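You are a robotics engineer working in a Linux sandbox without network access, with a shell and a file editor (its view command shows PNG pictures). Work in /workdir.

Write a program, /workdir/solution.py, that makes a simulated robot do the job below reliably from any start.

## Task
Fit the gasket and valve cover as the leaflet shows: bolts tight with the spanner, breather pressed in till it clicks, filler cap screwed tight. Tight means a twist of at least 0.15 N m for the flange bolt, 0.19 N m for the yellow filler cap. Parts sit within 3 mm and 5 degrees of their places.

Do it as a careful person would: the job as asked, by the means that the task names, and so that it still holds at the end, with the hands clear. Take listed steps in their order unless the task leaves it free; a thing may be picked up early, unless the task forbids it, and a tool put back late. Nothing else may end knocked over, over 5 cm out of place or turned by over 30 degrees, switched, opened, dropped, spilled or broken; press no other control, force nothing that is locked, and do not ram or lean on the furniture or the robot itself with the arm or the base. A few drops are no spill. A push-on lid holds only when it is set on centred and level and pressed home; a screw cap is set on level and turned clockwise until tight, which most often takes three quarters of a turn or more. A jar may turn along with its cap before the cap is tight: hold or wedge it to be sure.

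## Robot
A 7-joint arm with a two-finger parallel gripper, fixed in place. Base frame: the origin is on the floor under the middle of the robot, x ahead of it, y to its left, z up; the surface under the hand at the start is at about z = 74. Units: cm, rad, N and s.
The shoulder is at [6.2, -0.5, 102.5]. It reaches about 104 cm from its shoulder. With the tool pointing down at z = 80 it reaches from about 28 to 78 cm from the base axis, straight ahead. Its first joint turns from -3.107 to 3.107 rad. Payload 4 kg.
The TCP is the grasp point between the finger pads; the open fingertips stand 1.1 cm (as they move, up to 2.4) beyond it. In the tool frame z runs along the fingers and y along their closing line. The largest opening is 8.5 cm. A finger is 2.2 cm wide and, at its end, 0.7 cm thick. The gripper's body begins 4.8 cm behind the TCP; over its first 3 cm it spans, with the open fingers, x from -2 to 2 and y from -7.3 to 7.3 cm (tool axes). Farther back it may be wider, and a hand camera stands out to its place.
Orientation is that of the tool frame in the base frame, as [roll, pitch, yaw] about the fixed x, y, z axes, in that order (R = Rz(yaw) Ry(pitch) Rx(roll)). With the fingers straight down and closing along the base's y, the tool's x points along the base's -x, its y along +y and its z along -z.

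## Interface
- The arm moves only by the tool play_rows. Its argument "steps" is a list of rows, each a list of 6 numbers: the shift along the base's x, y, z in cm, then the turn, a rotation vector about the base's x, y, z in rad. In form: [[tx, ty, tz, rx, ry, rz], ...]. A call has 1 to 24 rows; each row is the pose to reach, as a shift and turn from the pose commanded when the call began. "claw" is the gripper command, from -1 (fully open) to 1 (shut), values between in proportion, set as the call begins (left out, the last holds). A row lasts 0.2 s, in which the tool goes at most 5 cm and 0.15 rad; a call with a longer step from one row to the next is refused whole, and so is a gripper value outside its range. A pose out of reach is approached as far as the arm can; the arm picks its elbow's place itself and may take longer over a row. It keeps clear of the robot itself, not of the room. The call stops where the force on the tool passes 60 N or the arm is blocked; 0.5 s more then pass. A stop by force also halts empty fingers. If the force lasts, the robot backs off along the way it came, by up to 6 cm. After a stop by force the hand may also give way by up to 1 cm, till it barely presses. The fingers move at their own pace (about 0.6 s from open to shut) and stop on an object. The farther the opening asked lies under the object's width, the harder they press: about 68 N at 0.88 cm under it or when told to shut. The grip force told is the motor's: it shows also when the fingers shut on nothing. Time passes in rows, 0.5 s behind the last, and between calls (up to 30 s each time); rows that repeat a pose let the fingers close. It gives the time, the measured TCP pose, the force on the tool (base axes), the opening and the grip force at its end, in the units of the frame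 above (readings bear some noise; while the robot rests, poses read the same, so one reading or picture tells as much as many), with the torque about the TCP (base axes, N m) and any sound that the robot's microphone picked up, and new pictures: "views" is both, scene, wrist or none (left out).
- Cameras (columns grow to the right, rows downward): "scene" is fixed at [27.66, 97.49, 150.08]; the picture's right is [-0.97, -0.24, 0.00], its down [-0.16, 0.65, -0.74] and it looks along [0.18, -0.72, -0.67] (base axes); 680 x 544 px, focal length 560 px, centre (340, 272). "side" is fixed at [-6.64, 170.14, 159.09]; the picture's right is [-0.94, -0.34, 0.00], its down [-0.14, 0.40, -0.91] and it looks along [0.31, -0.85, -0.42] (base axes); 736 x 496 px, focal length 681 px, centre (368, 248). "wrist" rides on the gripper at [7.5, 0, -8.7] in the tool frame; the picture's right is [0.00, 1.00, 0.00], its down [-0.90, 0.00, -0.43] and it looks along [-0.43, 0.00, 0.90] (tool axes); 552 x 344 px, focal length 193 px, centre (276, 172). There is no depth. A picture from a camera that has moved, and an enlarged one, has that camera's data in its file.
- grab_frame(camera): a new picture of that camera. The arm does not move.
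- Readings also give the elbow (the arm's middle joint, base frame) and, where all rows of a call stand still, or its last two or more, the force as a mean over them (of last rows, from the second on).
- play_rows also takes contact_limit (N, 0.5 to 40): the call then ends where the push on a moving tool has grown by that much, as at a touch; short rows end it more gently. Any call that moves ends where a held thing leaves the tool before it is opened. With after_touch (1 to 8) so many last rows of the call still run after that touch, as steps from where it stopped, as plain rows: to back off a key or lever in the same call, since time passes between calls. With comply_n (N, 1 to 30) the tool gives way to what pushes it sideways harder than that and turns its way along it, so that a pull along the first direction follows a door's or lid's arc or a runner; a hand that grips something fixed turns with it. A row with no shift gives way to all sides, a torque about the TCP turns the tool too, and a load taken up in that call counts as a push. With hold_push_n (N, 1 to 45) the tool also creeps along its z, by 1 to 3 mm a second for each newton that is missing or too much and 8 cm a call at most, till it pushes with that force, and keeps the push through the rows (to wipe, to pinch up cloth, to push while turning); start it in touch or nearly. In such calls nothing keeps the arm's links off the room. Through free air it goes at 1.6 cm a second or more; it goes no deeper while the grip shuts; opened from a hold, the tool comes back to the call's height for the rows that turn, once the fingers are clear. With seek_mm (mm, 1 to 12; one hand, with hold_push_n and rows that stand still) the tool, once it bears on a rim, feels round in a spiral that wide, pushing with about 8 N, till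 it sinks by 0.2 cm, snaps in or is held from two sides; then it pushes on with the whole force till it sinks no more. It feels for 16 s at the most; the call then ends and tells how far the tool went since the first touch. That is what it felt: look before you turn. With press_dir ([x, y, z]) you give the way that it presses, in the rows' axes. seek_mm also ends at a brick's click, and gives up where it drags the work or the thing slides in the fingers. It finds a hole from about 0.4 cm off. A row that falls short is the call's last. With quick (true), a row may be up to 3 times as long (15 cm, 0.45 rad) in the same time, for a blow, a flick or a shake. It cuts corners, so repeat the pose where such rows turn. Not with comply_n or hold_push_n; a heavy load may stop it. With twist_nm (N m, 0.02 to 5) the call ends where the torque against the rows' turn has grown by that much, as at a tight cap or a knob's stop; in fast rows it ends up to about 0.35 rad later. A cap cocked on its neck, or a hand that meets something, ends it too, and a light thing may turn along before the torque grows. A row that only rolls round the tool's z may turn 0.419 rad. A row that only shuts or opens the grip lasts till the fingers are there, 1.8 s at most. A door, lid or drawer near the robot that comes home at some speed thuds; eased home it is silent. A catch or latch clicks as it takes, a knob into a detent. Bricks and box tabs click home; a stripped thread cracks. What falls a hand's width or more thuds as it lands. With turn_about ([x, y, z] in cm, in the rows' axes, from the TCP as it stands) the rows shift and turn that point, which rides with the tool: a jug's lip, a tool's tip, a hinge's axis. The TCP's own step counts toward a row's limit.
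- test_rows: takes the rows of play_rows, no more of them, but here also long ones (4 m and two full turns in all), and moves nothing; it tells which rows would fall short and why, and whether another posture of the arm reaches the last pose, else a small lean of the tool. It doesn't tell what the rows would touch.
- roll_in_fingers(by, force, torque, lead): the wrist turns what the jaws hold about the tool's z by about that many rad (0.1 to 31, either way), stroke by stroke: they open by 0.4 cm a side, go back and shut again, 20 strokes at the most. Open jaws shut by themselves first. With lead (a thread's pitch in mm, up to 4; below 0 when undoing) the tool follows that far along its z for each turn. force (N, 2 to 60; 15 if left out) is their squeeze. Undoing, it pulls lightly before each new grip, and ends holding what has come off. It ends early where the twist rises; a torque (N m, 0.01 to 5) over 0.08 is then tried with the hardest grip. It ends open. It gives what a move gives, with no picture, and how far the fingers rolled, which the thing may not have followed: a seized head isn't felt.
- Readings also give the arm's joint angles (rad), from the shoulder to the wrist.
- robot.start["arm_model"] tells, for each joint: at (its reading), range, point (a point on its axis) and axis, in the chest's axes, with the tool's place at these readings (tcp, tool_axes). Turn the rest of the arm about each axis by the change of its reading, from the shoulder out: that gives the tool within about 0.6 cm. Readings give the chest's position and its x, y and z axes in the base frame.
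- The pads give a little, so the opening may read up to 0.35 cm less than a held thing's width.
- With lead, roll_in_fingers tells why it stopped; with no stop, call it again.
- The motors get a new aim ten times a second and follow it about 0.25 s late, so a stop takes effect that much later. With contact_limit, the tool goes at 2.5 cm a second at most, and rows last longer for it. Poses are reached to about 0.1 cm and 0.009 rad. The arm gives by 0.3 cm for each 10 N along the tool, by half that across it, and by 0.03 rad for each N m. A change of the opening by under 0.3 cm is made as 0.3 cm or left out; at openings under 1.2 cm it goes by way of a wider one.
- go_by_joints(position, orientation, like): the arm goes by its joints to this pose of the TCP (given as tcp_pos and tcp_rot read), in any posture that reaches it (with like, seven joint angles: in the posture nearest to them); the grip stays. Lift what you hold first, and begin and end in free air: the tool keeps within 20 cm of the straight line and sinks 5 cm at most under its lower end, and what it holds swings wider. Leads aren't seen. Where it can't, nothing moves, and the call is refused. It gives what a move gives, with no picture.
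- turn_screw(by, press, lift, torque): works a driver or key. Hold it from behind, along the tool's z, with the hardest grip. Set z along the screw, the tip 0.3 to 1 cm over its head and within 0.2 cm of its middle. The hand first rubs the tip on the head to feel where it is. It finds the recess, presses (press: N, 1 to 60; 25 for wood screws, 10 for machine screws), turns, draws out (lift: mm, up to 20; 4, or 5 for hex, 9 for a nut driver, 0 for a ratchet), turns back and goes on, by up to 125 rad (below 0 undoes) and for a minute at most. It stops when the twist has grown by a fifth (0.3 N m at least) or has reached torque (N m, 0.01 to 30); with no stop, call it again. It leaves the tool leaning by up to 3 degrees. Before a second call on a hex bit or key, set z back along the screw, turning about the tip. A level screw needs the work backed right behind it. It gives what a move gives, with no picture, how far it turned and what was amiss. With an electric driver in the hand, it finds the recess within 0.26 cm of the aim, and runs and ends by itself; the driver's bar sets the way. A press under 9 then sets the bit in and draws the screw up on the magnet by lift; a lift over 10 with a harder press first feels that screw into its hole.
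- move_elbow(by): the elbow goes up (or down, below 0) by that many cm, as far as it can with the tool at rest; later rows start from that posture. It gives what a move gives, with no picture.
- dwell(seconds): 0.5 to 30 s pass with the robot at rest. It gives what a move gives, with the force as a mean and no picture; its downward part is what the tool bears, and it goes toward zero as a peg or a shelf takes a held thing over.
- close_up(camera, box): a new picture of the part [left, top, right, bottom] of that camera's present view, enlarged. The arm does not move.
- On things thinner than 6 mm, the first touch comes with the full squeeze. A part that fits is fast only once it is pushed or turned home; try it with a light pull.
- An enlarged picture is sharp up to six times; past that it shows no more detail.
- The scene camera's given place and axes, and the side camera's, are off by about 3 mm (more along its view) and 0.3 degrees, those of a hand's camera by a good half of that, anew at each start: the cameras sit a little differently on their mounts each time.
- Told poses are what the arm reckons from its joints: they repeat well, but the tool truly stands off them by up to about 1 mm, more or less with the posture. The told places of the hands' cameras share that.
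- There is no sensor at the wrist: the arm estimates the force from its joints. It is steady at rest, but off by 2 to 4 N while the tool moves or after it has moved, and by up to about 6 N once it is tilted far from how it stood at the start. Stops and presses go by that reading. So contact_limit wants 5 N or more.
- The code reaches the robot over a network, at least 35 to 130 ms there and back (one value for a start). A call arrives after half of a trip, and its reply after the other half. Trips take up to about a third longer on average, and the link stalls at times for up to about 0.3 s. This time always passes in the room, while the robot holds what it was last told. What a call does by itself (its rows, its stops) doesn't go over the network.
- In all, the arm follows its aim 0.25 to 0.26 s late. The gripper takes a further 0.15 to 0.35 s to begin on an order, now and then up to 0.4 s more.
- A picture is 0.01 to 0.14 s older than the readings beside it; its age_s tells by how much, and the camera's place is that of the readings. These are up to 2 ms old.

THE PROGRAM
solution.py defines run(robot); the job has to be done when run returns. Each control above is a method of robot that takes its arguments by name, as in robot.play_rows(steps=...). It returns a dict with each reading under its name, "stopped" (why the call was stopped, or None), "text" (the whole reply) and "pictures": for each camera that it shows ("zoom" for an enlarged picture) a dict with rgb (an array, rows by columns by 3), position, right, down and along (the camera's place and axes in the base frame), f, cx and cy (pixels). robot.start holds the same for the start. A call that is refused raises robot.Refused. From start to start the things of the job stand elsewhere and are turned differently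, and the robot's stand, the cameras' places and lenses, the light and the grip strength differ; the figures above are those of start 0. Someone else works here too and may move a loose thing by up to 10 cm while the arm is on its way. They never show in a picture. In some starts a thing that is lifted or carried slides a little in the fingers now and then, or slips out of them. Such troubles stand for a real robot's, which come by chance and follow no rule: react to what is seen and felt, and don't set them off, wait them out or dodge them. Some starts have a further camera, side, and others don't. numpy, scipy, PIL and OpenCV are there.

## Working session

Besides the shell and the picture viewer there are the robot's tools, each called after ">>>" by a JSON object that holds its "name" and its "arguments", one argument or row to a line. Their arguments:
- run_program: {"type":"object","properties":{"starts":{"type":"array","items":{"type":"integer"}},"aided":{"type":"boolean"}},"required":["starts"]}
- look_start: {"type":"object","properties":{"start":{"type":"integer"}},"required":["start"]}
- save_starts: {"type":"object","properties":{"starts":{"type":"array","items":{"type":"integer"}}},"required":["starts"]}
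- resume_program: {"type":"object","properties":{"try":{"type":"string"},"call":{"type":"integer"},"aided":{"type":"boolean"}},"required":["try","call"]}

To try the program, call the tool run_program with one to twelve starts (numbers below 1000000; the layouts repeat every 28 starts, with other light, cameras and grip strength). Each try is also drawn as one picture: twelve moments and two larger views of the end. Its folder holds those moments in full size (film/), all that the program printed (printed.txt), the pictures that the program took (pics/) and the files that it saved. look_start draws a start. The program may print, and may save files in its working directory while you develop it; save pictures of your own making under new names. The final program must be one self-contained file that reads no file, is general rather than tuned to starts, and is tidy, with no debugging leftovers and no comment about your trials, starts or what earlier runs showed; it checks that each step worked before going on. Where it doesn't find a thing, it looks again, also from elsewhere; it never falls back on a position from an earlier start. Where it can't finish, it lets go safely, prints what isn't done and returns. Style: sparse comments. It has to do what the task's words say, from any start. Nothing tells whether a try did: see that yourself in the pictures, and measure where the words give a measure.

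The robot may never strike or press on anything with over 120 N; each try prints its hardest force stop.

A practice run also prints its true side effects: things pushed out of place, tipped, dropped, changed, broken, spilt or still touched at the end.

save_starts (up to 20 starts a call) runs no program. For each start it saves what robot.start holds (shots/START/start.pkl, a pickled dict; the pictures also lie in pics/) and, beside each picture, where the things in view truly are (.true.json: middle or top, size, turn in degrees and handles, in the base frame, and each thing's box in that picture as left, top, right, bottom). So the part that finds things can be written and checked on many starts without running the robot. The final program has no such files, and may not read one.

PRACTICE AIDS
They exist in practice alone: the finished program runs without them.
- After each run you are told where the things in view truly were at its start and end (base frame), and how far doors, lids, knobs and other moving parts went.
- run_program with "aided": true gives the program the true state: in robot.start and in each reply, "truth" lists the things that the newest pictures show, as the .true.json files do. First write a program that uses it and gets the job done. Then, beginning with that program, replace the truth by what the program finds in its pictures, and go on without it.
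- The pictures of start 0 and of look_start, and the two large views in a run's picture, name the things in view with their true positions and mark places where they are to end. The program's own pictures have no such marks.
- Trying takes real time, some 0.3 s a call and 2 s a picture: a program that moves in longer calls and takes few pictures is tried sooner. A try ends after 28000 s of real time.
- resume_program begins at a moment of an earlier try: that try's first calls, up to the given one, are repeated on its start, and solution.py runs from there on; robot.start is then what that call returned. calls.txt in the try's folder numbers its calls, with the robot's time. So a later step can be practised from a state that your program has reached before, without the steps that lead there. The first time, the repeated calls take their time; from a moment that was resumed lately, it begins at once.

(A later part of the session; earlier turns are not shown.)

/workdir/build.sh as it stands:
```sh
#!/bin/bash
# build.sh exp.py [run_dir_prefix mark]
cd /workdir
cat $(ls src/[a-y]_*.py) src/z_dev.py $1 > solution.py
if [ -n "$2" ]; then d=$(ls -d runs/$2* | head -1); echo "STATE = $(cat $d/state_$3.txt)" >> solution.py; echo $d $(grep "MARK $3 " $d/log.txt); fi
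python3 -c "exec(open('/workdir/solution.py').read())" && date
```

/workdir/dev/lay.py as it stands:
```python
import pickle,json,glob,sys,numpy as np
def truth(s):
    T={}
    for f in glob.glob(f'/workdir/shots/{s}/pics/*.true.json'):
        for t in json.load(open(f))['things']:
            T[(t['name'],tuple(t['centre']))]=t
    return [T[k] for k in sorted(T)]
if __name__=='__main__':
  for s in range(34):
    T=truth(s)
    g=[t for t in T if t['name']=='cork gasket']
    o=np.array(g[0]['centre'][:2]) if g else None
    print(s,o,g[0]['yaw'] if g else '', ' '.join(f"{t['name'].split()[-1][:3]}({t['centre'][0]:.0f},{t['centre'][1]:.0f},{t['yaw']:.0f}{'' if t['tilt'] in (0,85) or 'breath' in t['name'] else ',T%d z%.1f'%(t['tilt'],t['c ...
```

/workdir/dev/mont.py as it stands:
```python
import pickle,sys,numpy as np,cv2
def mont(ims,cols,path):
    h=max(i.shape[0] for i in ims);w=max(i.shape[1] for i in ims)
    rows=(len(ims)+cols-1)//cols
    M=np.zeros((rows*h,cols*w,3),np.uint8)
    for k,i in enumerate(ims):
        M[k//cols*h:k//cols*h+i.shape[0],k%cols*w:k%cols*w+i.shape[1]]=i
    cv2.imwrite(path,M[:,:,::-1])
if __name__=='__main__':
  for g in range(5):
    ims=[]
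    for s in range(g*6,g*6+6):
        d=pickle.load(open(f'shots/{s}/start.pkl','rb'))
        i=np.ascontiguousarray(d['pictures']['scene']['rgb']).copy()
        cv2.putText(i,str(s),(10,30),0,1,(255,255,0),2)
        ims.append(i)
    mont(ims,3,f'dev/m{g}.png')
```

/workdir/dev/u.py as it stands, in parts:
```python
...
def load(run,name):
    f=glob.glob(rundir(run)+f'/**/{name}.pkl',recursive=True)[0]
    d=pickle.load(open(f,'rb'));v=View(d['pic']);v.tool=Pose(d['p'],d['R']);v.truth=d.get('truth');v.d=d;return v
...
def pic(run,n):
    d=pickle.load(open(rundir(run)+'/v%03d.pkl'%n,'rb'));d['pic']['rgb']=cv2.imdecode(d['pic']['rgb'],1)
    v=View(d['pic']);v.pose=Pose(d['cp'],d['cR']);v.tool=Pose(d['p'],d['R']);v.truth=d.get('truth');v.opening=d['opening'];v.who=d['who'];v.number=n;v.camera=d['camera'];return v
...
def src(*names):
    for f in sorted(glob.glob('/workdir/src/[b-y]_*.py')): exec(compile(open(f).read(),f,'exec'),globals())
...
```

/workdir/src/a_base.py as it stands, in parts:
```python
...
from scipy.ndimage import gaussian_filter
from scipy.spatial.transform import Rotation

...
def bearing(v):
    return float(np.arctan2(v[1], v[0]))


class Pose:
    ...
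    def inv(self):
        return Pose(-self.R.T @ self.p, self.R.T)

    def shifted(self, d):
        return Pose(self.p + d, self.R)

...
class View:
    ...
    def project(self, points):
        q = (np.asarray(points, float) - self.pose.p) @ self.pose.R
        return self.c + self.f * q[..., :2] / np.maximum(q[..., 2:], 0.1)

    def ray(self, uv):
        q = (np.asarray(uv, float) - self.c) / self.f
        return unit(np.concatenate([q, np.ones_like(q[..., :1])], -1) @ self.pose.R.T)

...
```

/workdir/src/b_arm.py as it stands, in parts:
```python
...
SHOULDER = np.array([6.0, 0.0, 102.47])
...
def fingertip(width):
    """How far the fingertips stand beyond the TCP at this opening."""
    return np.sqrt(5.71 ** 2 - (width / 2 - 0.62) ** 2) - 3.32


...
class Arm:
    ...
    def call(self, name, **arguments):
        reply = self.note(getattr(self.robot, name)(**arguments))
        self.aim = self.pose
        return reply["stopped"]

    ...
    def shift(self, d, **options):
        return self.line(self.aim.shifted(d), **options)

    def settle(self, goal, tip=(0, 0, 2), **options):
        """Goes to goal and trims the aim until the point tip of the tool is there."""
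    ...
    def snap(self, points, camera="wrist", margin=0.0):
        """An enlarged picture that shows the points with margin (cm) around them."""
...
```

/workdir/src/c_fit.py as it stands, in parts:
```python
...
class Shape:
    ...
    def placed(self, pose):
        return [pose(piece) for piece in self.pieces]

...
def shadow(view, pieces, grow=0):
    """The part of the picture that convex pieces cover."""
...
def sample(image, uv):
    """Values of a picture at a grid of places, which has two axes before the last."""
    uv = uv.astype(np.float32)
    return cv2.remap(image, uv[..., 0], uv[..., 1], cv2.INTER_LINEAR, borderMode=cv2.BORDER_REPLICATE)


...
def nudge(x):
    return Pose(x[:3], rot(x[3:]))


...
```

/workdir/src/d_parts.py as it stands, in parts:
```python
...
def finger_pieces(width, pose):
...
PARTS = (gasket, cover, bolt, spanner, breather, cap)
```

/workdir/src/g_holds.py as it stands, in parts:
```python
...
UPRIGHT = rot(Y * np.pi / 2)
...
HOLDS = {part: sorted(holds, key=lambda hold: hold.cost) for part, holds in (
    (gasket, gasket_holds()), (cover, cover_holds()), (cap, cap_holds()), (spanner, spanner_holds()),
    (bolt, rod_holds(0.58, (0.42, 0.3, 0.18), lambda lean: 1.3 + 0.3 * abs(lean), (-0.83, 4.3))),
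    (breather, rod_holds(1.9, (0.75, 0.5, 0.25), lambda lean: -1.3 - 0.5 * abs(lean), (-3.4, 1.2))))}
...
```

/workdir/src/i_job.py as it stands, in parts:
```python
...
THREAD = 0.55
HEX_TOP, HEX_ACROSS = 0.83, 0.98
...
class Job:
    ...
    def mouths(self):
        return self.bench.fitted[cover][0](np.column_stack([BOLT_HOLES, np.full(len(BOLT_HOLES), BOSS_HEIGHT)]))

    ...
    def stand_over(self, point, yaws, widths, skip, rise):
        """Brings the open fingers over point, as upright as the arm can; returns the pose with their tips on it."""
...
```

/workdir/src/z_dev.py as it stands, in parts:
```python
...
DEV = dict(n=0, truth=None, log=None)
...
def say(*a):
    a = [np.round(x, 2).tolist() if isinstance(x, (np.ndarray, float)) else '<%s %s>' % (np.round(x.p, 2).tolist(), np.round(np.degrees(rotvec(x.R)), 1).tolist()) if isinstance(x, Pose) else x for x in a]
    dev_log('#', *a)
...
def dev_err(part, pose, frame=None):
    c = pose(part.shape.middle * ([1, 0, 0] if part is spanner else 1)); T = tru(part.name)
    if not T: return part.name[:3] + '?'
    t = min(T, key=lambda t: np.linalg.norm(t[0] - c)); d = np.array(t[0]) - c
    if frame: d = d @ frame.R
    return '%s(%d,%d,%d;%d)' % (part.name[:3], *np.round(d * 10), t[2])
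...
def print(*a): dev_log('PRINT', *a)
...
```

View /workdir/dev/v.png

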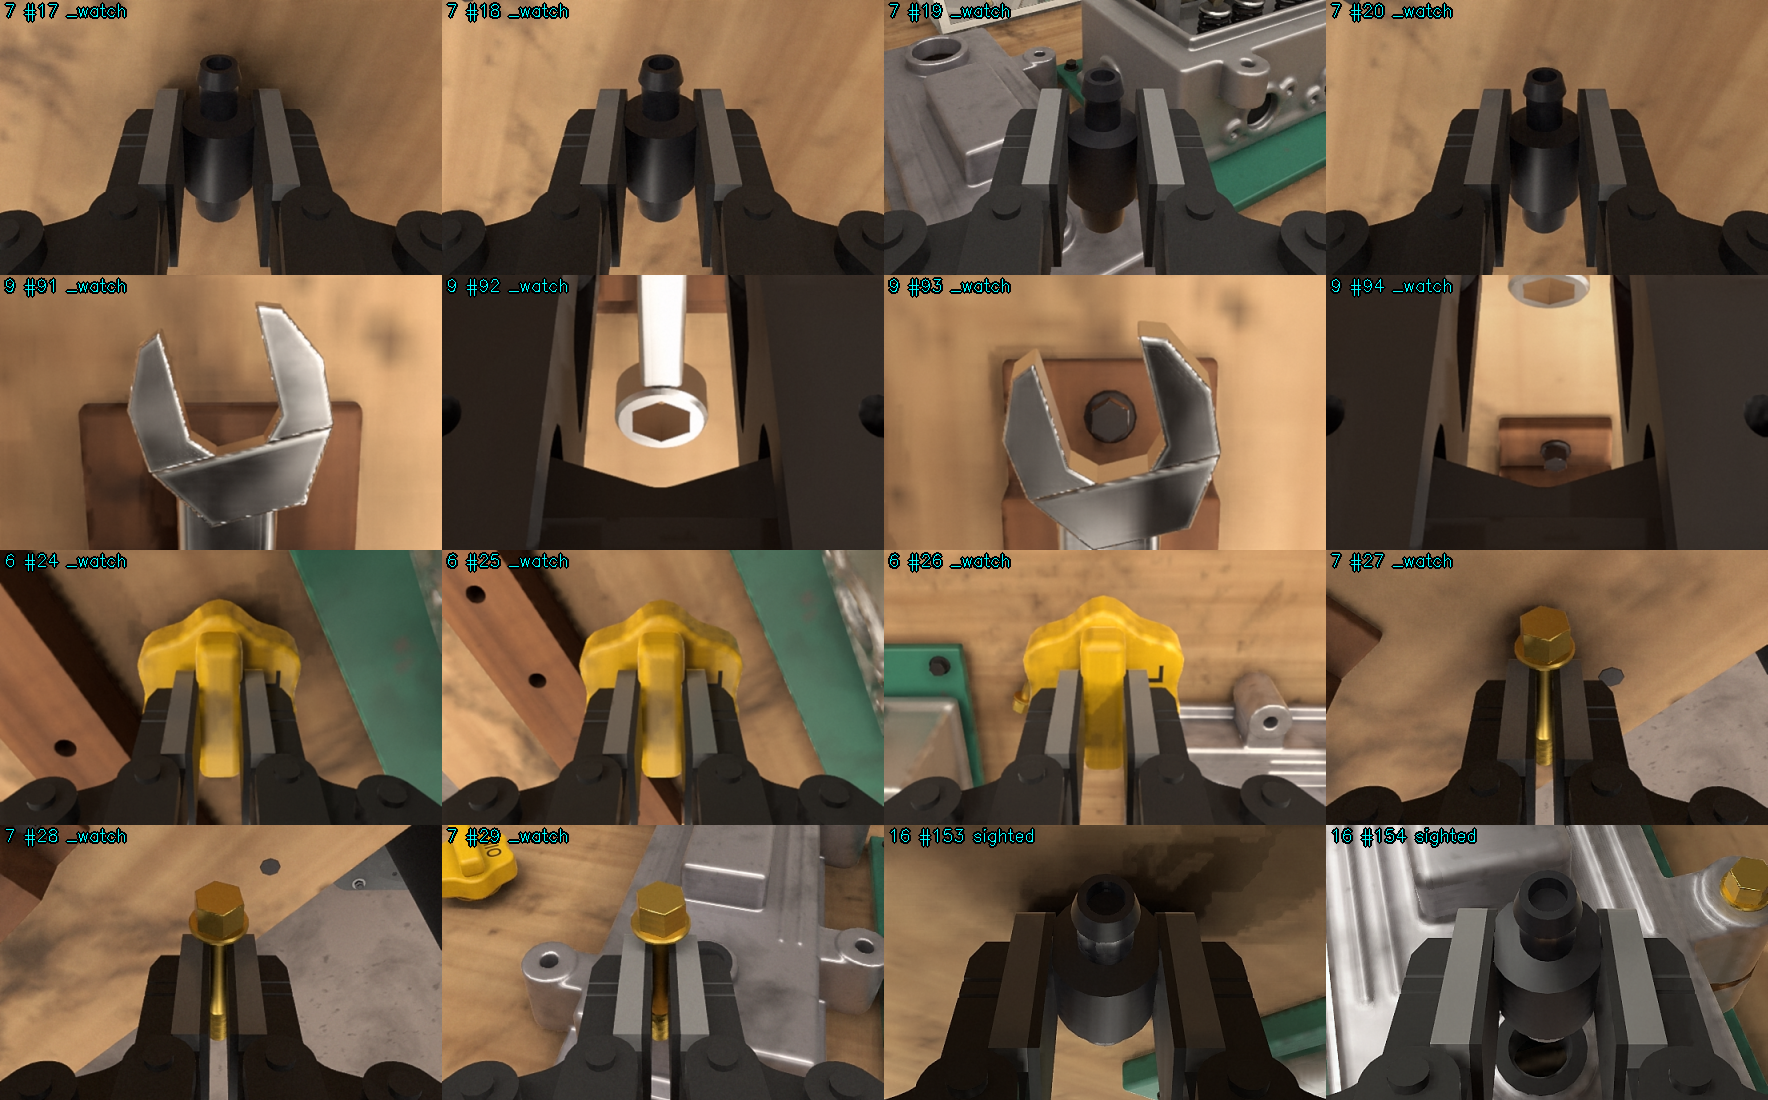

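```bash
cd /workdir && awk '/MARK 7 /,/MARK 8 /; /MARK 11 /,/MARK 12 /' runs/021_start9/log.txt | grep -E '^[0-9]+ .* roll' | cut -c1-400; awk '/MARK 8 /,/MARK 8r/' runs/021_start9/log.txt | grep -E 'settle' | cut -c1-250; g(){ awk "/MARK $2 /,/MARK $3 /" runs/$1/log.txt | grep "PIC.*$4" | cut -d' ' -f2 | head -$5; }; python3 dev/pv.py 21_9 $(g 021_start9 8 8r . 3) $(g 021_start9 12 12r "\['tighten" 3) 22_2 $(g 022_start2 3 4 . 3) 22_6 $(g 022_start6 11 12 . 3) -c 4 -k 0.8
```

```text
171 554.0 roll {'by': 31, 'force': 7, 'torque': 0.04, 'lead': 1.0} [78.14, 9.39, 88.68] [-3.105, 0.063, -2.616] F [-0.6, -0.6, 0.1] T [0.0, -0.05, -0.04] o 1.56 0.0  ['mean force: [-0.47, -0.11, -0.31]', 'fingers rolled: 15.184', 'strokes: 6'] run_down/f q [0.175, 1.192, 0.293, 0.333, -0.265, 1.557, -2.698]
172 632.1 roll {'by': 31, 'force': 7, 'torque': 0.04, 'lead': 1.0} [78.13, 9.46, 89.02] [-3.117, -0.073, -0.361] F [-0.4, 0.6, 0.3] T [-0.11, -0.14, -0.11] o 0.0 49.7 the grip shut on nothing ['mean force: [-0.36, 0.6, 0.24]', 'fingers rolled: 11.153', 'strokes: 5', 'stopped: the grip shut on nothing'] run_down/f q [0.148, 1.187, 0.099, 0.33, -0.08, 1.552, -0.476]
296 1034.3 roll {'by': 31, 'force': 7, 'torque': 0.04, 'lead': 1.0} [78.12, 20.44, 88.73] [-3.091, -0.133, -0.134] F [-0.3, -0.8, -0.8] T [0.13, -0.05, -0.04] o 1.68 0.1 the twist at the wrist rose to the torque asked for ['mean force: [-0.22, -0.76, -0.96]', 'fingers rolled: 2.793', 'strokes: 4', 'stopped: the twist at the wrist rose to the torque asked for'] run_down/f q [0.274, 1.197, -0.024, 0
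186 657.5 play {'contact_limit': 10} [54.11, 39.74, 77.19] [3.136, 0.035, 2.49] F [-1.1, 0.9, 4.3] T [-0.25, -0.17, -0.15] o 1.92 0.7   settle/grasp q [0.7, 1.005, -0.007, 1.133, 0.045, 0.991, 1.761]
187 658.4 play {} [54.11, 39.75, 77.19] [3.136, 0.035, 2.49] F [-1.6, 0.4, 7.7] T [-0.28, -0.16, -0.16] o 1.92 0.5   settle/grasp q [0.702, 1.005, -0.007, 1.133, 0.047, 0.991, 1.759]
188 659.5 play {} [54.11, 39.77, 77.18] [3.14, 0.04, 2.489] F [-2.7, -0.5, 11.0] T [-0.33, -0.11, -0.2] o 1.92 2.0   settle/grasp q [0.707, 1.009, -0.003, 1.127, 0.051, 0.997, 1.754]
```

View /workdir/dev/v.png

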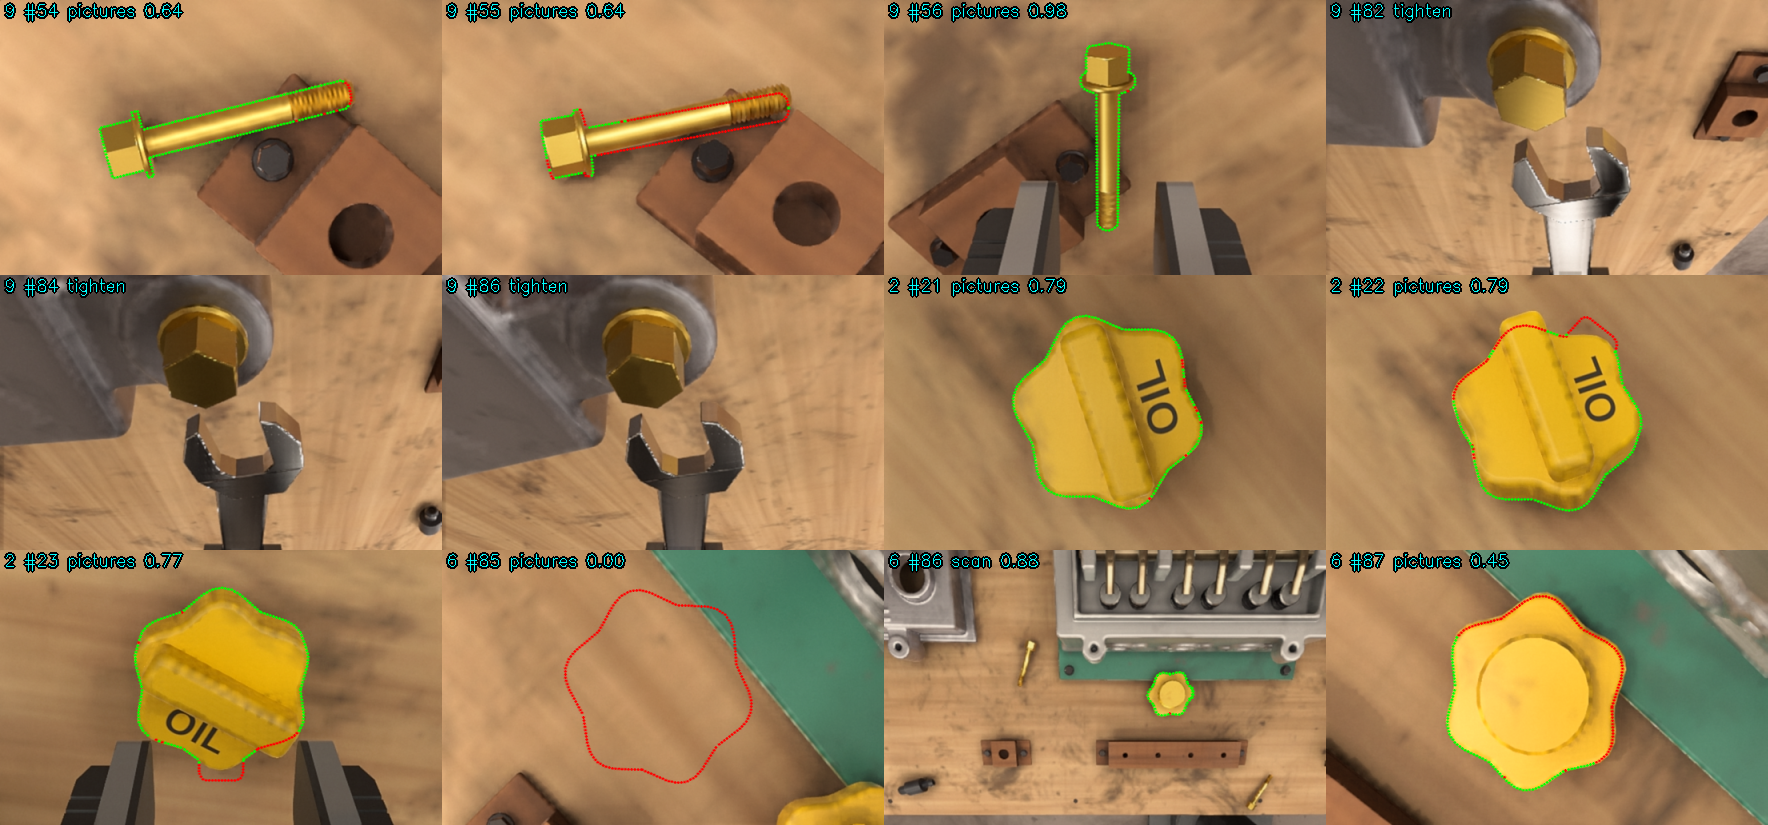

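```bash
cd /workdir && cat > exp/roll.py <<'EOF'
def _run_down(self, k):
    arm, bolts, mouth = self.arm, self.bench.fitted[bolt], self.mouths[k]
    out = bearing(mouth - SHOULDER)
    pose = self.stand_over(bolts[k].p + 0.3 * Z, [out + 0.52], (HEX_ACROSS, 2.2), bolts[k], 2.0)
    arm.settle(pose, contact_limit=10)
    done = 0
    for i in range(40):
        stop = arm.call("roll_in_fingers", by=1.05, force=7, torque=0.06, lead=1.0)
        done += arm.reply["fingers rolled"]
        say('R', i, done, arm.reply['strokes'], arm.pose.p, arm.pose.yaw, arm.force, stop)
        arm.settle(pose.shifted(-Z * min(THREAD, done / 2 / np.pi * 0.1)), turn=0.14)
        if i % 8 == 7: arm.snap(mouth, margin=2); say(dev_err(bolt, Pose(mouth, UPRIGHT)))
    arm.shift(2 * Z, contact_limit=25)
Job.run_down = _run_down
STOP = 12
EOF
./build.sh exp/roll.py 021_start9 11
```

```text
runs/021_start9 MARK 11 287 run down bolt 4 cpu 44
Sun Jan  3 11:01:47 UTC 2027
```

>>> {"name": "resume_program", "arguments": {
  "try": "021_start9",
  "call": 287,
  "aided": true
}}

```text
start 9: the program ran to its end; ended at 1471 s after 115 calls; force stops 0; side effects: none; picture: runs/023_start9/film.png
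truly, at the start (base frame, cm): cork gasket middle [71.0, -15.5, 75.5], turned -90.0 degrees; small valve cover middle [74.4, 41.1, 76.7], turned 8.0 degrees; flange bolt middle [54.5, 39.5, 74.7], turned 43.0 degrees; flange bolt middle [53.8, 44.7, 74.5], turned -100.0 degrees; flange bolt middle [46.9, 38.9, 74.4], turned -91.0 degrees; flange bolt middle [60.1, 26.1, 74.5], turned -144.0 degrees; breather valve middle [51.2, 55.5, 74.9], turned 102.0 degrees; yellow filler cap middle [50.4, 26.1, 75.7], turned -125.0 degrees; combination spanner middle [54.5, -12.0, 75.8], turned -90.0 degrees
truly, at the end (base frame, cm): cork gasket middle [72.0, 15.0, 81.9], turned -90.0 degrees; small valve cover middle [72.1, 15.1, 84.8], turned -90.0 degrees; flange bolt middle [65.6, 5.5, 83.8], turned -89.0 degrees; flange bolt middle [78.4, 9.5, 83.9], turned 163.0 degrees; flange bolt middle [65.6, 24.5, 83.8], turned 99.0 degrees; flange bolt middle [78.4, 20.5, 83.8], turned -16.0 degrees; breather valve middle [51.2, 55.5, 74.9], turned 102.0 degrees; yellow filler cap middle [50.4, 26.1, 75.7], turned -125.0 degrees; combination spanner middle [54.5, -12.0, 75.8], turned -90.0 degrees
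DONE
```

```bash
cd /workdir; grep -E '^#' runs/023*/log.txt | cut -c1-120 | awk 'NR<8 || NR>28 || /bol|twist/'
```

```text
# over 0.14 [0.27, 1.21, 0.0, 0.23, -0.0, 1.56, 0.52]
# R 0 1.05 1 [78.13, 20.4, 88.73] -0.26 [-1.3, -0.2, -0.3] None
# R 1 2.09 1 [78.05, 20.42, 88.69] -0.26 [0.2, -1.0, 0.2] None
# R 2 3.14 1 [78.08, 20.41, 88.66] -0.26 [-0.8, -0.5, 0.8] None
# R 3 4.19 1 [78.04, 20.42, 88.7] -0.25 [-2.0, -0.9, 0.1] None
# R 4 5.24 1 [78.03, 20.43, 88.6] -0.26 [-0.1, -1.4, -0.2] None
# R 5 6.28 1 [78.04, 20.42, 88.65] -0.26 [0.1, -1.1, 0.7] None
# bol(0,0,4;0)
# bol(0,0,2;0)
# bol(0,0,1;0)
# R 24 26.18 1 [78.07, 20.4, 88.31] -0.26 [-1.5, -1.4, -0.2] None
# R 25 27.22 1 [78.04, 20.4, 88.33] -0.25 [-0.1, -1.3, -0.6] None
# R 26 28.27 1 [78.04, 20.41, 88.25] -0.26 [0.1, -0.7, 0.1] None
# R 27 29.32 1 [78.06, 20.43, 88.32] -0.26 [-0.1, -1.9, -0.7] None
# R 28 30.36 1 [77.92, 20.41, 88.28] -0.25 [-0.1, -0.4, -1.6] None
# R 29 31.41 1 [78.08, 20.43, 88.18] -0.25 [0.2, -1.6, -1.0] None
# R 30 32.46 1 [77.96, 20.43, 88.25] -0.26 [-0.5, -0.7, -0.4] None
# R 31 33.5 1 [78.03, 20.43, 88.16] -0.26 [0.3, -0.3, -0.7] None
# bol(0,0,0;0)
# R 32 33.82 2 [78.03, 20.39, 88.2] 0.18 [1.3, -0.3, -0.3] the twist at the wrist rose to the torque asked for
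# R 33 33.85 2 [78.06, 20.32, 88.19] 0.78 [0.1, -0.7, -0.5] the twist at the wrist rose to the torque asked for
# R 34 33.89 2 [78.03, 20.31, 88.19] 0.77 [-0.5, -1.0, 0.6] the twist at the wrist rose to the torque asked for
# R 35 33.89 2 [78.02, 20.28, 88.19] 0.8 [-0.9, -1.2, -0.1] the twist at the wrist rose to the torque asked for
# R 36 33.89 2 [78.04, 20.35, 88.2] 0.81 [0.1, -0.6, 0.1] the twist at the wrist rose to the torque asked for
# R 37 33.89 2 [78.0, 20.29, 88.19] 0.8 [0.5, -0.9, -1.0] the twist at the wrist rose to the torque asked for
# R 38 33.9 2 [78.07, 20.35, 88.17] 0.79 [-0.5, -0.9, -0.9] the twist at the wrist rose to the torque asked for
# R 39 33.92 2 [78.02, 20.3, 88.19] 0.79 [-0.6, -1.0, -0.8] the twist at the wrist rose to the torque asked for
# bol(0,0,0;0)
# END DONE
```

```bash
cd /workdir && awk '/MARK 12 /,/MARK 12r/' runs/021_start9/log.txt | grep -v -E 'PIC|sighted' | sed -n '8,36p' | sed -E 's/ q \[.*//; s/stopped in row ([0-9]+).*asked/STOP\1/; s/\[.mean force.*\]//; s/contact_limit/cl/' | cut -c1-200; grep -h '# stroke' runs/021_start{9,12,25}/log.txt | cut -c1-130 | grep True | head -24
```

```text
305 1053.5 play {'claw': 0.39} [47.34, -15.48, 85.5] [-2.641, -0.122, -0.31] F [-1.1, -0.8, -0.6] T [0.18, -0.11, -0.06] o 2.57 0.0   grip/grasp
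306 1059.0 go_b {} [54.39, -14.78, 81.74] [-3.14, 0.599, -1.571] F [0.1, -0.4, -1.0] T [0.23, 0.01, 0.02] o 2.57 0.0   swing/go
# grasp spanner 4 0.6 2.6 hover <[-0.01, 0.02, 0.0] [0.0, 0.0, -0.0]> 0.65
308 1061.4 play {'cl': 10} [54.45, -14.74, 77.71] [-3.14, 0.599, -1.569] F [-0.8, -0.8, 0.3] T [0.14, -0.19, 0.02] o 2.57 0.1   settle/grasp
309 1062.9 play {'claw': 1.0} [54.42, -14.73, 77.72] [-3.14, 0.599, -1.576] F [-0.5, -0.6, 0.0] T [0.2, -0.19, 0.05] o 1.0 61.8   grip/grasp
311 1065.3 play {'cl': 25} [54.41, -14.79, 81.71] [-3.14, 0.599, -1.576] F [-0.2, -0.5, -0.3] T [0.17, 0.02, -0.07] o 1.0 62.5   grasp/take
312 1067.6 go_b {} [59.44, 7.96, 91.09] [3.007, 0.639, -1.54] F [-0.2, -0.8, -1.7] T [0.2, 0.02, -0.1] o 1.0 61.8   swing/go
313 1069.7 go_b {} [64.52, 30.79, 100.44] [3.121, 0.658, -1.494] F [-0.7, -0.7, -1.7] T [0.24, -0.04, -0.12] o 1.0 61.6   swing/go
314 1071.2 play {} [64.57, 30.69, 90.38] [3.121, 0.658, -1.494] F [-0.7, 0.1, -1.4] T [0.26, 0.03, 0.02] o 1.0 62.1   go/go
316 1072.8 play {'cl': 10} [64.48, 30.72, 88.39] [3.121, 0.658, -1.496] F [0.1, -0.2, -1.8] T [0.3, 0.14, 0.13] o 1.0 61.3   settle/steer
# hex [-0.04, -0.03, 0.83] -0.37 0.99 1.83 spanner spa(0,1,1;4)
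318 1077.0 play {} [65.74, 30.81, 88.34] [3.123, 0.66, -1.688] F [-1.6, -1.5, -0.4] T [0.36, -0.15, -0.12] o 1.0 62.1   circle_to/tighten
319 1077.9 play {'cl': 10} [65.75, 30.49, 88.3] [3.121, 0.66, -1.688] F [-1.0, -1.1, -0.9] T [0.28, 0.02, -0.03] o 1.0 61.4   settle/steer
320 1078.8 play {} [65.77, 30.52, 88.4] [3.123, 0.66, -1.688] F [-1.1, -1.2, -1.2] T [0.31, 0.04, -0.04] o 1.0 61.9   settle/steer
321 1081.3 play {'cl': 10} [65.86, 29.94, 88.43] [3.126, 0.672, -1.674] F [-0.1, 0.1, -1.4] T [0.2, 0.09, -0.07] o 1.0 61.8 STOP10  tighten/f
# stroke False [264.03, 240.0] [0.0]
322 1082.7 play {} [65.68, 30.76, 88.39] [3.124, 0.66, -1.684] F [-0.9, -0.7, -1.3] T [0.2, 0.07, -0.21] o 1.0 61.6   tighten/f
# SLID spa(-1,0,-1;4)
# hex [-0.03, -0.09, 0.83] 0.46 0.95 2.65 spanner spa(0,0,2;4)
325 1086.8 play {} [67.08, 30.49, 88.57] [3.114, 0.677, -1.908] F [-1.1, -1.4, -1.1] T [0.4, -0.04, -0.06] o 1.0 61.9   circle_to/tighten
326 1087.7 play {'cl': 10} [67.06, 30.15, 88.54] [3.114, 0.677, -1.908] F [-1.1, -0.4, -1.2] T [0.37, -0.01, -0.08] o 1.0 61.3   settle/steer
327 1089.9 play {'cl': 10} [67.03, 29.75, 88.6] [3.121, 0.679, -1.899] F [0.4, 0.0, -1.9] T [0.16, -0.03, -0.08] o 1.0 61.7 STOP8  tighten/f
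# stroke False [251.46, 240.0] [0.0]
328 1091.0 play {} [67.07, 30.52, 88.46] [3.114, 0.672, -1.911] F [-0.8, -0.3, -1.4] T [0.17, -0.12, -0.2] o 1.0 61.5   tighten/f
# SLID spa(-1,0,-1;4)
# hex [-0.05, -0.07, 0.83] 0.44 0.94 2.69 spanner spa(0,0,2;4)
331 1095.1 play {} [67.14, 30.53, 88.43] [3.11, 0.656, -1.937] F [-0.3, -0.7, -2.1] T [0.34, 0.06, -0.02] o 1.0 61.8   circle_to/tighten
332 1096.0 play {'cl': 10} [67.15, 30.25, 88.38] [3.11, 0.655, -1.939] F [-0.6, -1.0, -1.8] T [0.32, 0.05, -0.05] o 1.0 61.9   settle/steer
333 1097.0 play {} [67.17, 30.01, 88.41] [3.11, 0.655, -1.939] F [-1.0, -1.0, -2.0] T [0.32, -0.03, -0.11] o 1.0 61.9   settle/steer
# stroke True [349.56, 340.0] [0.0, 0.1, 0.1]
# stroke True [401.76, 340.0] [0.0, 0.02, -0.04, 0.12, 0.06, 0.1, 0.24, 0.13, 0.22, 0.24, 0.34, 0.67, 0.51]
# stroke True [404.48, 340.0] [0.0, 0.59, 0.55, 0.61, 0.61]
# stroke True [103.9, 90.0] [0.0, 0.2, 0.07, -0.04]
# stroke True [150.03, 90.0] [0.0, 0.2, 0.17, 0.33, 0.3, 0.28, 0.25, 0.57, 0.46, 0.5, 0.48, 0.7, 0.72]
# stroke True [340.62, 320.0] [0.0, 0.15, 0.09, 0.12, -0.01]
# stroke True [382.02, 320.0] [0.0, 0.03, 0.14, 0.1, 0.22, 0.16, 0.25, 0.2, 0.35, 0.42, 0.4, 0.47, 0.6]
# stroke True [327.01, 320.0] [0.0, 0.42]
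# stroke True [325.58, 320.0] [0.0, 0.71]
# stroke True [384.02, 320.0] [0.0, 0.72, 0.73]
# stroke True [94.82, 70.0] [0.0, 0.07, 0.25, 0.49, 0.55, 0.51]
# stroke True [133.24, 70.0] [0.0, 0.28, 0.44, 0.45, 0.44, 0.6, 1.08]
# stroke True [389.32, 340.0] [0.0, 0.1, 0.1, 0.13, 0.31, 0.05, 0.26, 0.37, 0.21, 0.56, 0.43]
# stroke True [403.0, 340.0] [0.0, 0.51, 0.44, 0.89, 0.62]
# stroke True [95.54, 90.0] [0.0, -0.03]
# stroke True [150.66, 90.0] [0.0, 0.14, 0.19, 0.18, 0.12, 0.33, 0.14, 0.56, 0.4, 0.53, 0.76, 0.62]
# stroke True [338.65, 320.0] [0.0, 0.24, 0.15, 0.26, 0.24]
# stroke True [380.46, 320.0] [0.0, 0.22, 0.2, 0.29, 0.48, 0.65, 0.58, 0.65, 0.45, 0.56, 0.68, 0.88]
```

```bash
cd /workdir && cat dev/u.py && cp -r src src_v2 && cat > src/ca_match.py <<'EOF'


# ---------------------------------------------------------------- matching things in any pose

DICE = np.random.default_rng(1)


def posed(rows, points):
    """The points under each row of shift and turn."""
    return points @ Rotation.from_rotvec(rows[:, 3:]).as_matrix().transpose(0, 2, 1) + rows[:, None, :3]


def breed(score, rows, spread, rounds, kept=30, brood=12):
    """The best rows of shift and turn, after trying ever closer round the better ones."""
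    marks = score(rows)
    for shrink in np.geomspace(1, 0.1, rounds):
        order = np.argsort(-marks)[:kept]
        a, b, c = rows[DICE.choice(order, (3, kept * brood))]
        young = a + (b - c) * DICE.random((len(a), 1)) ** 3 + DICE.normal(size=a.shape) * spread * shrink
        rows, marks = np.vstack([rows[order], young]), np.r_[marks[order], score(young)]
    return rows[np.argsort(-marks)[:kept]]


def surface(view, pieces, uv, margin):
    """How far along each ray the nearest of the pieces lies, grown by margin; inf where none does."""
    rays, depth = view.ray(uv), np.full(len(uv), np.inf)
    for piece in pieces:
        planes = ConvexHull(np.vstack([piece + margin * d for d in (X, Y, Z, -X, -Y, -Z)])).equations
        slope = rays @ planes[:, :3].T + 1e-9
        t = -(planes[:, :3] @ view.pose.p + planes[:, 3]) / slope
        enter, leave = np.where(slope < 0, t, 0).max(1), np.where(slope > 0, t, np.inf).min(1)
        depth = np.where(enter < leave, np.minimum(depth, enter + margin), depth)
    return depth


def edge_field(rgb, blur=0.3):
    """Edges as vectors at twice their angle, so that their sign does not count."""
    gx, gy = (gaussian_filter(np.sqrt(rgb + 4.0), (1, 1, 0), order=o) for o in ((0, 1, 0), (1, 0, 0)))
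    tensor = ((gx + 1j * gy) ** 2).sum(2) + 1e-9
    field = tensor / np.abs(tensor) * np.log1p(np.sqrt(np.abs(tensor)) / 0.25)
    return cv2.GaussianBlur(np.dstack([field.real, field.imag]).astype(np.float32), (0, 0), blur)


class Likeness:
    """The edges that a held thing showed the hand camera when it was gripped."""

    def __init__(self, view, pieces):
        field = edge_field(view.rgb)
        uv = np.argwhere(shadow(view, pieces, 10) & (np.linalg.norm(field, axis=2) > 0.55))[:, ::-1]
        uv = DICE.permutation(uv)[:2500]
        depth = surface(view, pieces, uv, 0.15)
        keep = depth < surface(view, finger_pieces(view.opening, view.tool), uv, 0.08)
        self.pads = Pose(Z * (fingertip(view.opening) - 0.5))
        self.points = (view.tool * self.pads).inv()(view.pose.p + view.ray(uv[keep]) * depth[keep, None])
        self.edges = field[uv[keep, 1], uv[keep, 0]]

    def slide(self, view):
        """How the thing has moved in the tool's frame since then."""
        frame, loose = view.tool * self.pads, np.array([0.5, 0.04, 0.25, 0.01, 0.2, 0.01])

        def score(field, n, rows):
            seen = sample(field, view.project(frame(posed(rows, self.points[:n]))))
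            return (seen * self.edges[:n]).mean((1, 2)) * (1 - 0.002 * ((rows / loose) ** 2).sum(1))

        rough, fine = partial(score, edge_field(view.rgb, 3), 250), partial(score, edge_field(view.rgb), 1200)
        still = np.zeros((1, 6))
        rows = breed(rough, DICE.normal(size=(3000, 6)) * loose, loose / 6, 5)
        best = breed(fine, np.vstack([rows, still]), loose / 12, 12, 12, 8)[:1]
        self.gain = fine(best)[0] / max(fine(still)[0], 1e-6); self.best = best[0]  # DEV
        return self.pads * nudge(best[0] * (fine(best)[0] > 1.12 * fine(still)[0])) * self.pads.inv()
EOF
sed -i 's/^from scipy.spatial.transform import Rotation/from scipy.spatial import ConvexHull, cKDTree\nfrom scipy.spatial.transform import Rotation/' src/a_base.py
cat > /tmp/pairs.py <<'EOF'
exec(open('/workdir/dev/u.py').read());src()
import re
out=[]
for d in sorted(glob.glob('/workdir/runs/02[12]_*')):
    run=os.path.basename(d);cur=None
    L=open(d+'/log.txt').read().split('\n')
    for i,l in enumerate(L):
        m=re.match(r'# grasp (\D+) (\d+) ',l)
        if m:
            part=[p for p in PARTS if p.name==m[1]][0];h=HOLDS[part][int(m[2])].held
            cur=dict(run=run,part=m[1],held=(h.p,h.R),pics=[]);out.append(cur)
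        m=re.match(r"PIC (\d+) wrist \['(_watch|sighted)",l)
        if m and cur and not(cur['part']=='spanner' and m[2]=='_watch'): cur['pics'].append((int(m[1]),re.search(r'\w+\(.*?\)|\w+\?',L[i+1])[0]))
pickle.dump([o for o in out if len(o['pics'])>1],open('/workdir/dev/pairs.pkl','wb'))
EOF
python3 /tmp/pairs.py
cat > dev/track.py <<'EOF'
exec(open('/workdir/dev/u.py').read());src()
import time
P=pickle.load(open('/workdir/dev/pairs.pkl','rb'))
for name in sys.argv[1:]:
    rows=[];t=time.time()
    for o in P:
        if name not in o['part']: continue
        part=[p for p in PARTS if p.name==o['part']][0]
        v=pic(o['run'],o['pics'][0][0]);lk=Likeness(v,part.shape.placed(v.tool*Pose(*o['held'])))
        for n,e in o['pics'][1:4]:
            lk.slide(pic(o['run'],n));r=np.r_[lk.gain,lk.best[:3]*10,np.degrees(lk.best[3:])]
            if lk.gain>1.12: print(o['run'],o['pics'][0][0],n,e,len(lk.points),np.round(r,1))
            else: rows.append(r)
    print(name,len(rows),'rms',np.round(np.sqrt(np.mean(np.square(rows),0)),2),'max',np.round(np.abs(rows).max(0),2),'t',(time.time()-t)/len(rows))
EOF
export OMP_NUM_THREADS=1 OPENBLAS_NUM_THREADS=1; (python3 dev/track.py bolt cap > /tmp/o1 2>&1 & python3 dev/track.py breather spanner > /tmp/o2 2>&1; wait); cat /tmp/o1 /tmp/o2 | cut -c1-160 | head -70
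```

```text
import sys,pickle,glob,json,os
sys.path.insert(0,'/workdir/dev')
exec(open('/workdir/src/a_base.py').read())
from mont import mont
np.set_printoptions(precision=3,suppress=True,linewidth=170)
def rundir(n):
    return sorted(glob.glob('/workdir/runs/%03d_*'%n))[0] if isinstance(n,int) else '/workdir/runs/'+n
def load(run,name):
    f=glob.glob(rundir(run)+f'/**/{name}.pkl',recursive=True)[0]
    d=pickle.load(open(f,'rb'));v=View(d['pic']);v.tool=Pose(d['p'],d['R']);v.truth=d.get('truth');v.d=d;return v
def grid(v,frame,half,step,tick=1):
    im,_=v.plan(frame,half,step);im=im.copy()
    h,w=im.shape[:2]
    o=im.copy()
    for k in np.arange(-int(half[0]/tick),int(half[0]/tick)+1)*tick:
        x=int(round(w//2+k/step));cv2.line(o,(x,0),(x,h),(0,255,255),1);cv2.putText(im,'%g'%k,(x+2,12),0,.4,(0,255,255),1)
    for k in np.arange(-int(half[1]/tick),int(half[1]/tick)+1)*tick:
        y=int(round(h//2+k/step));cv2.line(o,(0,y),(w,y),(0,255,255),1);cv2.putText(im,'%g'%k,(2,y-2),0,.4,(0,255,255),1)
    return cv2.addWeighted(im,.8,o,.2,0)
def show(ims,cols=2,path='/workdir/dev/v.png'): mont(ims,cols,path)
def tri(obs):
    A=np.zeros((3,3));b=np.zeros(3)
    for v,uv in obs:
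        d=v.ray(np.array(uv,float));M=np.eye(3)-np.outer(d,d);A+=M;b+=M@v.pose.p
    P=np.linalg.solve(A,b)
    return P,[np.round(v.project(P)-uv,1) for v,uv in obs]
from lay import truth
def start(s): return pickle.load(open(f'/workdir/shots/{s}/start.pkl','rb'))
def true_head(s):
    g=[t for t in truth(s%28) if t['name']=='cork gasket'][0]
    yaw=np.radians(round((g['yaw']+90)/45)*45)
    c=np.array(g['centre']);
    if s%28==15: c=np.array([66,-10.5,0])
    return flat(flat([c[0],c[1],81.8],yaw)([1,30.5,0]),yaw)
TOP=lambda p,a=0: Pose(p,rot(Z*a)@np.array([[0,1,0],[1,0,0],[0,0,-1.]]))
def pic(run,n):
    d=pickle.load(open(rundir(run)+'/v%03d.pkl'%n,'rb'));d['pic']['rgb']=cv2.imdecode(d['pic']['rgb'],1)
    v=View(d['pic']);v.pose=Pose(d['cp'],d['cR']);v.tool=Pose(d['p'],d['R']);v.truth=d.get('truth');v.opening=d['opening'];v.who=d['who'];v.number=n;v.camera=d['camera'];return v
def tagged(run,tag):
    return [pic(run,int(l.split()[2])) for l in open(rundir(run)+'/log.txt') if l.startswith('TAG') and l.split()[1] in tag.split()]
def allpics(run):
    return [pic(run,int(os.path.basename(f)[1:4])) for f in sorted(glob.glob(rundir(run)+'/v[0-9]*.pkl'))]
def lab(im,t):
    im=np.ascontiguousarray(im).copy();cv2.putText(im,str(t),(4,16),0,.55,(0,0,0),3);cv2.putText(im,str(t),(4,16),0,.55,(0,255,255),1);return im
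def runs(n): return [os.path.basename(x) for x in sorted(glob.glob('/workdir/runs/%03d_*'%n),key=lambda x:int(x.split('start')[1].split('_')[0]))]
def snum(r): return int(r.split('start')[1].split('_')[0])
def src(*names):
    for f in sorted(glob.glob('/workdir/src/[b-y]_*.py')): exec(compile(open(f).read(),f,'exec'),globals())
def dev_fit(*a): pass
def dev_log(*a): pass
def say(*a): print(*[np.round(x,3) if isinstance(x,(np.ndarray,float)) else x for x in a])
def draw(fits,v=None,k=2):
    if not isinstance(fits,list): fits=[fits]
    v=v or fits[0].edges[0].view
    im=cv2.resize(v.rgb,None,fx=k,fy=k,interpolation=cv2.INTER_CUBIC)
    for f in fits:
      for e in f.edges:
        if e.view is not v: continue
        for p,q,w in zip(v.project(f.pose(e.points)),e.found,e.weight):
            good=w>.25 and np.linalg.norm(p-q)<1.5
            cv2.circle(im,tuple(np.round(((p+.5)*k-.5)*16).astype(int).tolist()),16,(0,255,0) if good else (255,0,0),-1,cv2.LINE_AA,4)
    return im
_g={}
def gains(run,cam='wrist'):
    if (run,cam) not in _g:
        H=true_head(snum(run)).at_height(74)
        v=tagged(run,'survey' if cam=='wrist' else 'scene')[-1 if cam!='wrist' else 2];im,ok=v.plan(H*Pose([-10,0,0]),(14,60),.5);m=np.median(im[ok],0)
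        _g[run,cam]=np.array([.43,.333,.237])/(m/m.sum())
    return _g[run,cam]
def bal(run,tag):
    vs=tagged(run,tag)
    for v in vs: v.rgb=np.clip(v.rgb*gains(run,v.camera),0,255).astype(np.uint8)
    return vs
def x6(P): return np.r_[P.p*10,rotvec(P.R)*1000].round(1)
Traceback (most recent call last):
  File "/workdir/dev/track.py", line 9, in <module>
    v=pic(o['run'],o['pics'][0][0]);lk=Likeness(v,part.shape.placed(v.tool*Pose(*o['held'])))
                                       ^^^^^^^^
NameError: name 'Likeness' is not defined
Traceback (most recent call last):
  File "/workdir/dev/track.py", line 9, in <module>
    v=pic(o['run'],o['pics'][0][0]);lk=Likeness(v,part.shape.placed(v.tool*Pose(*o['held'])))
                                       ^^^^^^^^
NameError: name 'Likeness' is not defined
```

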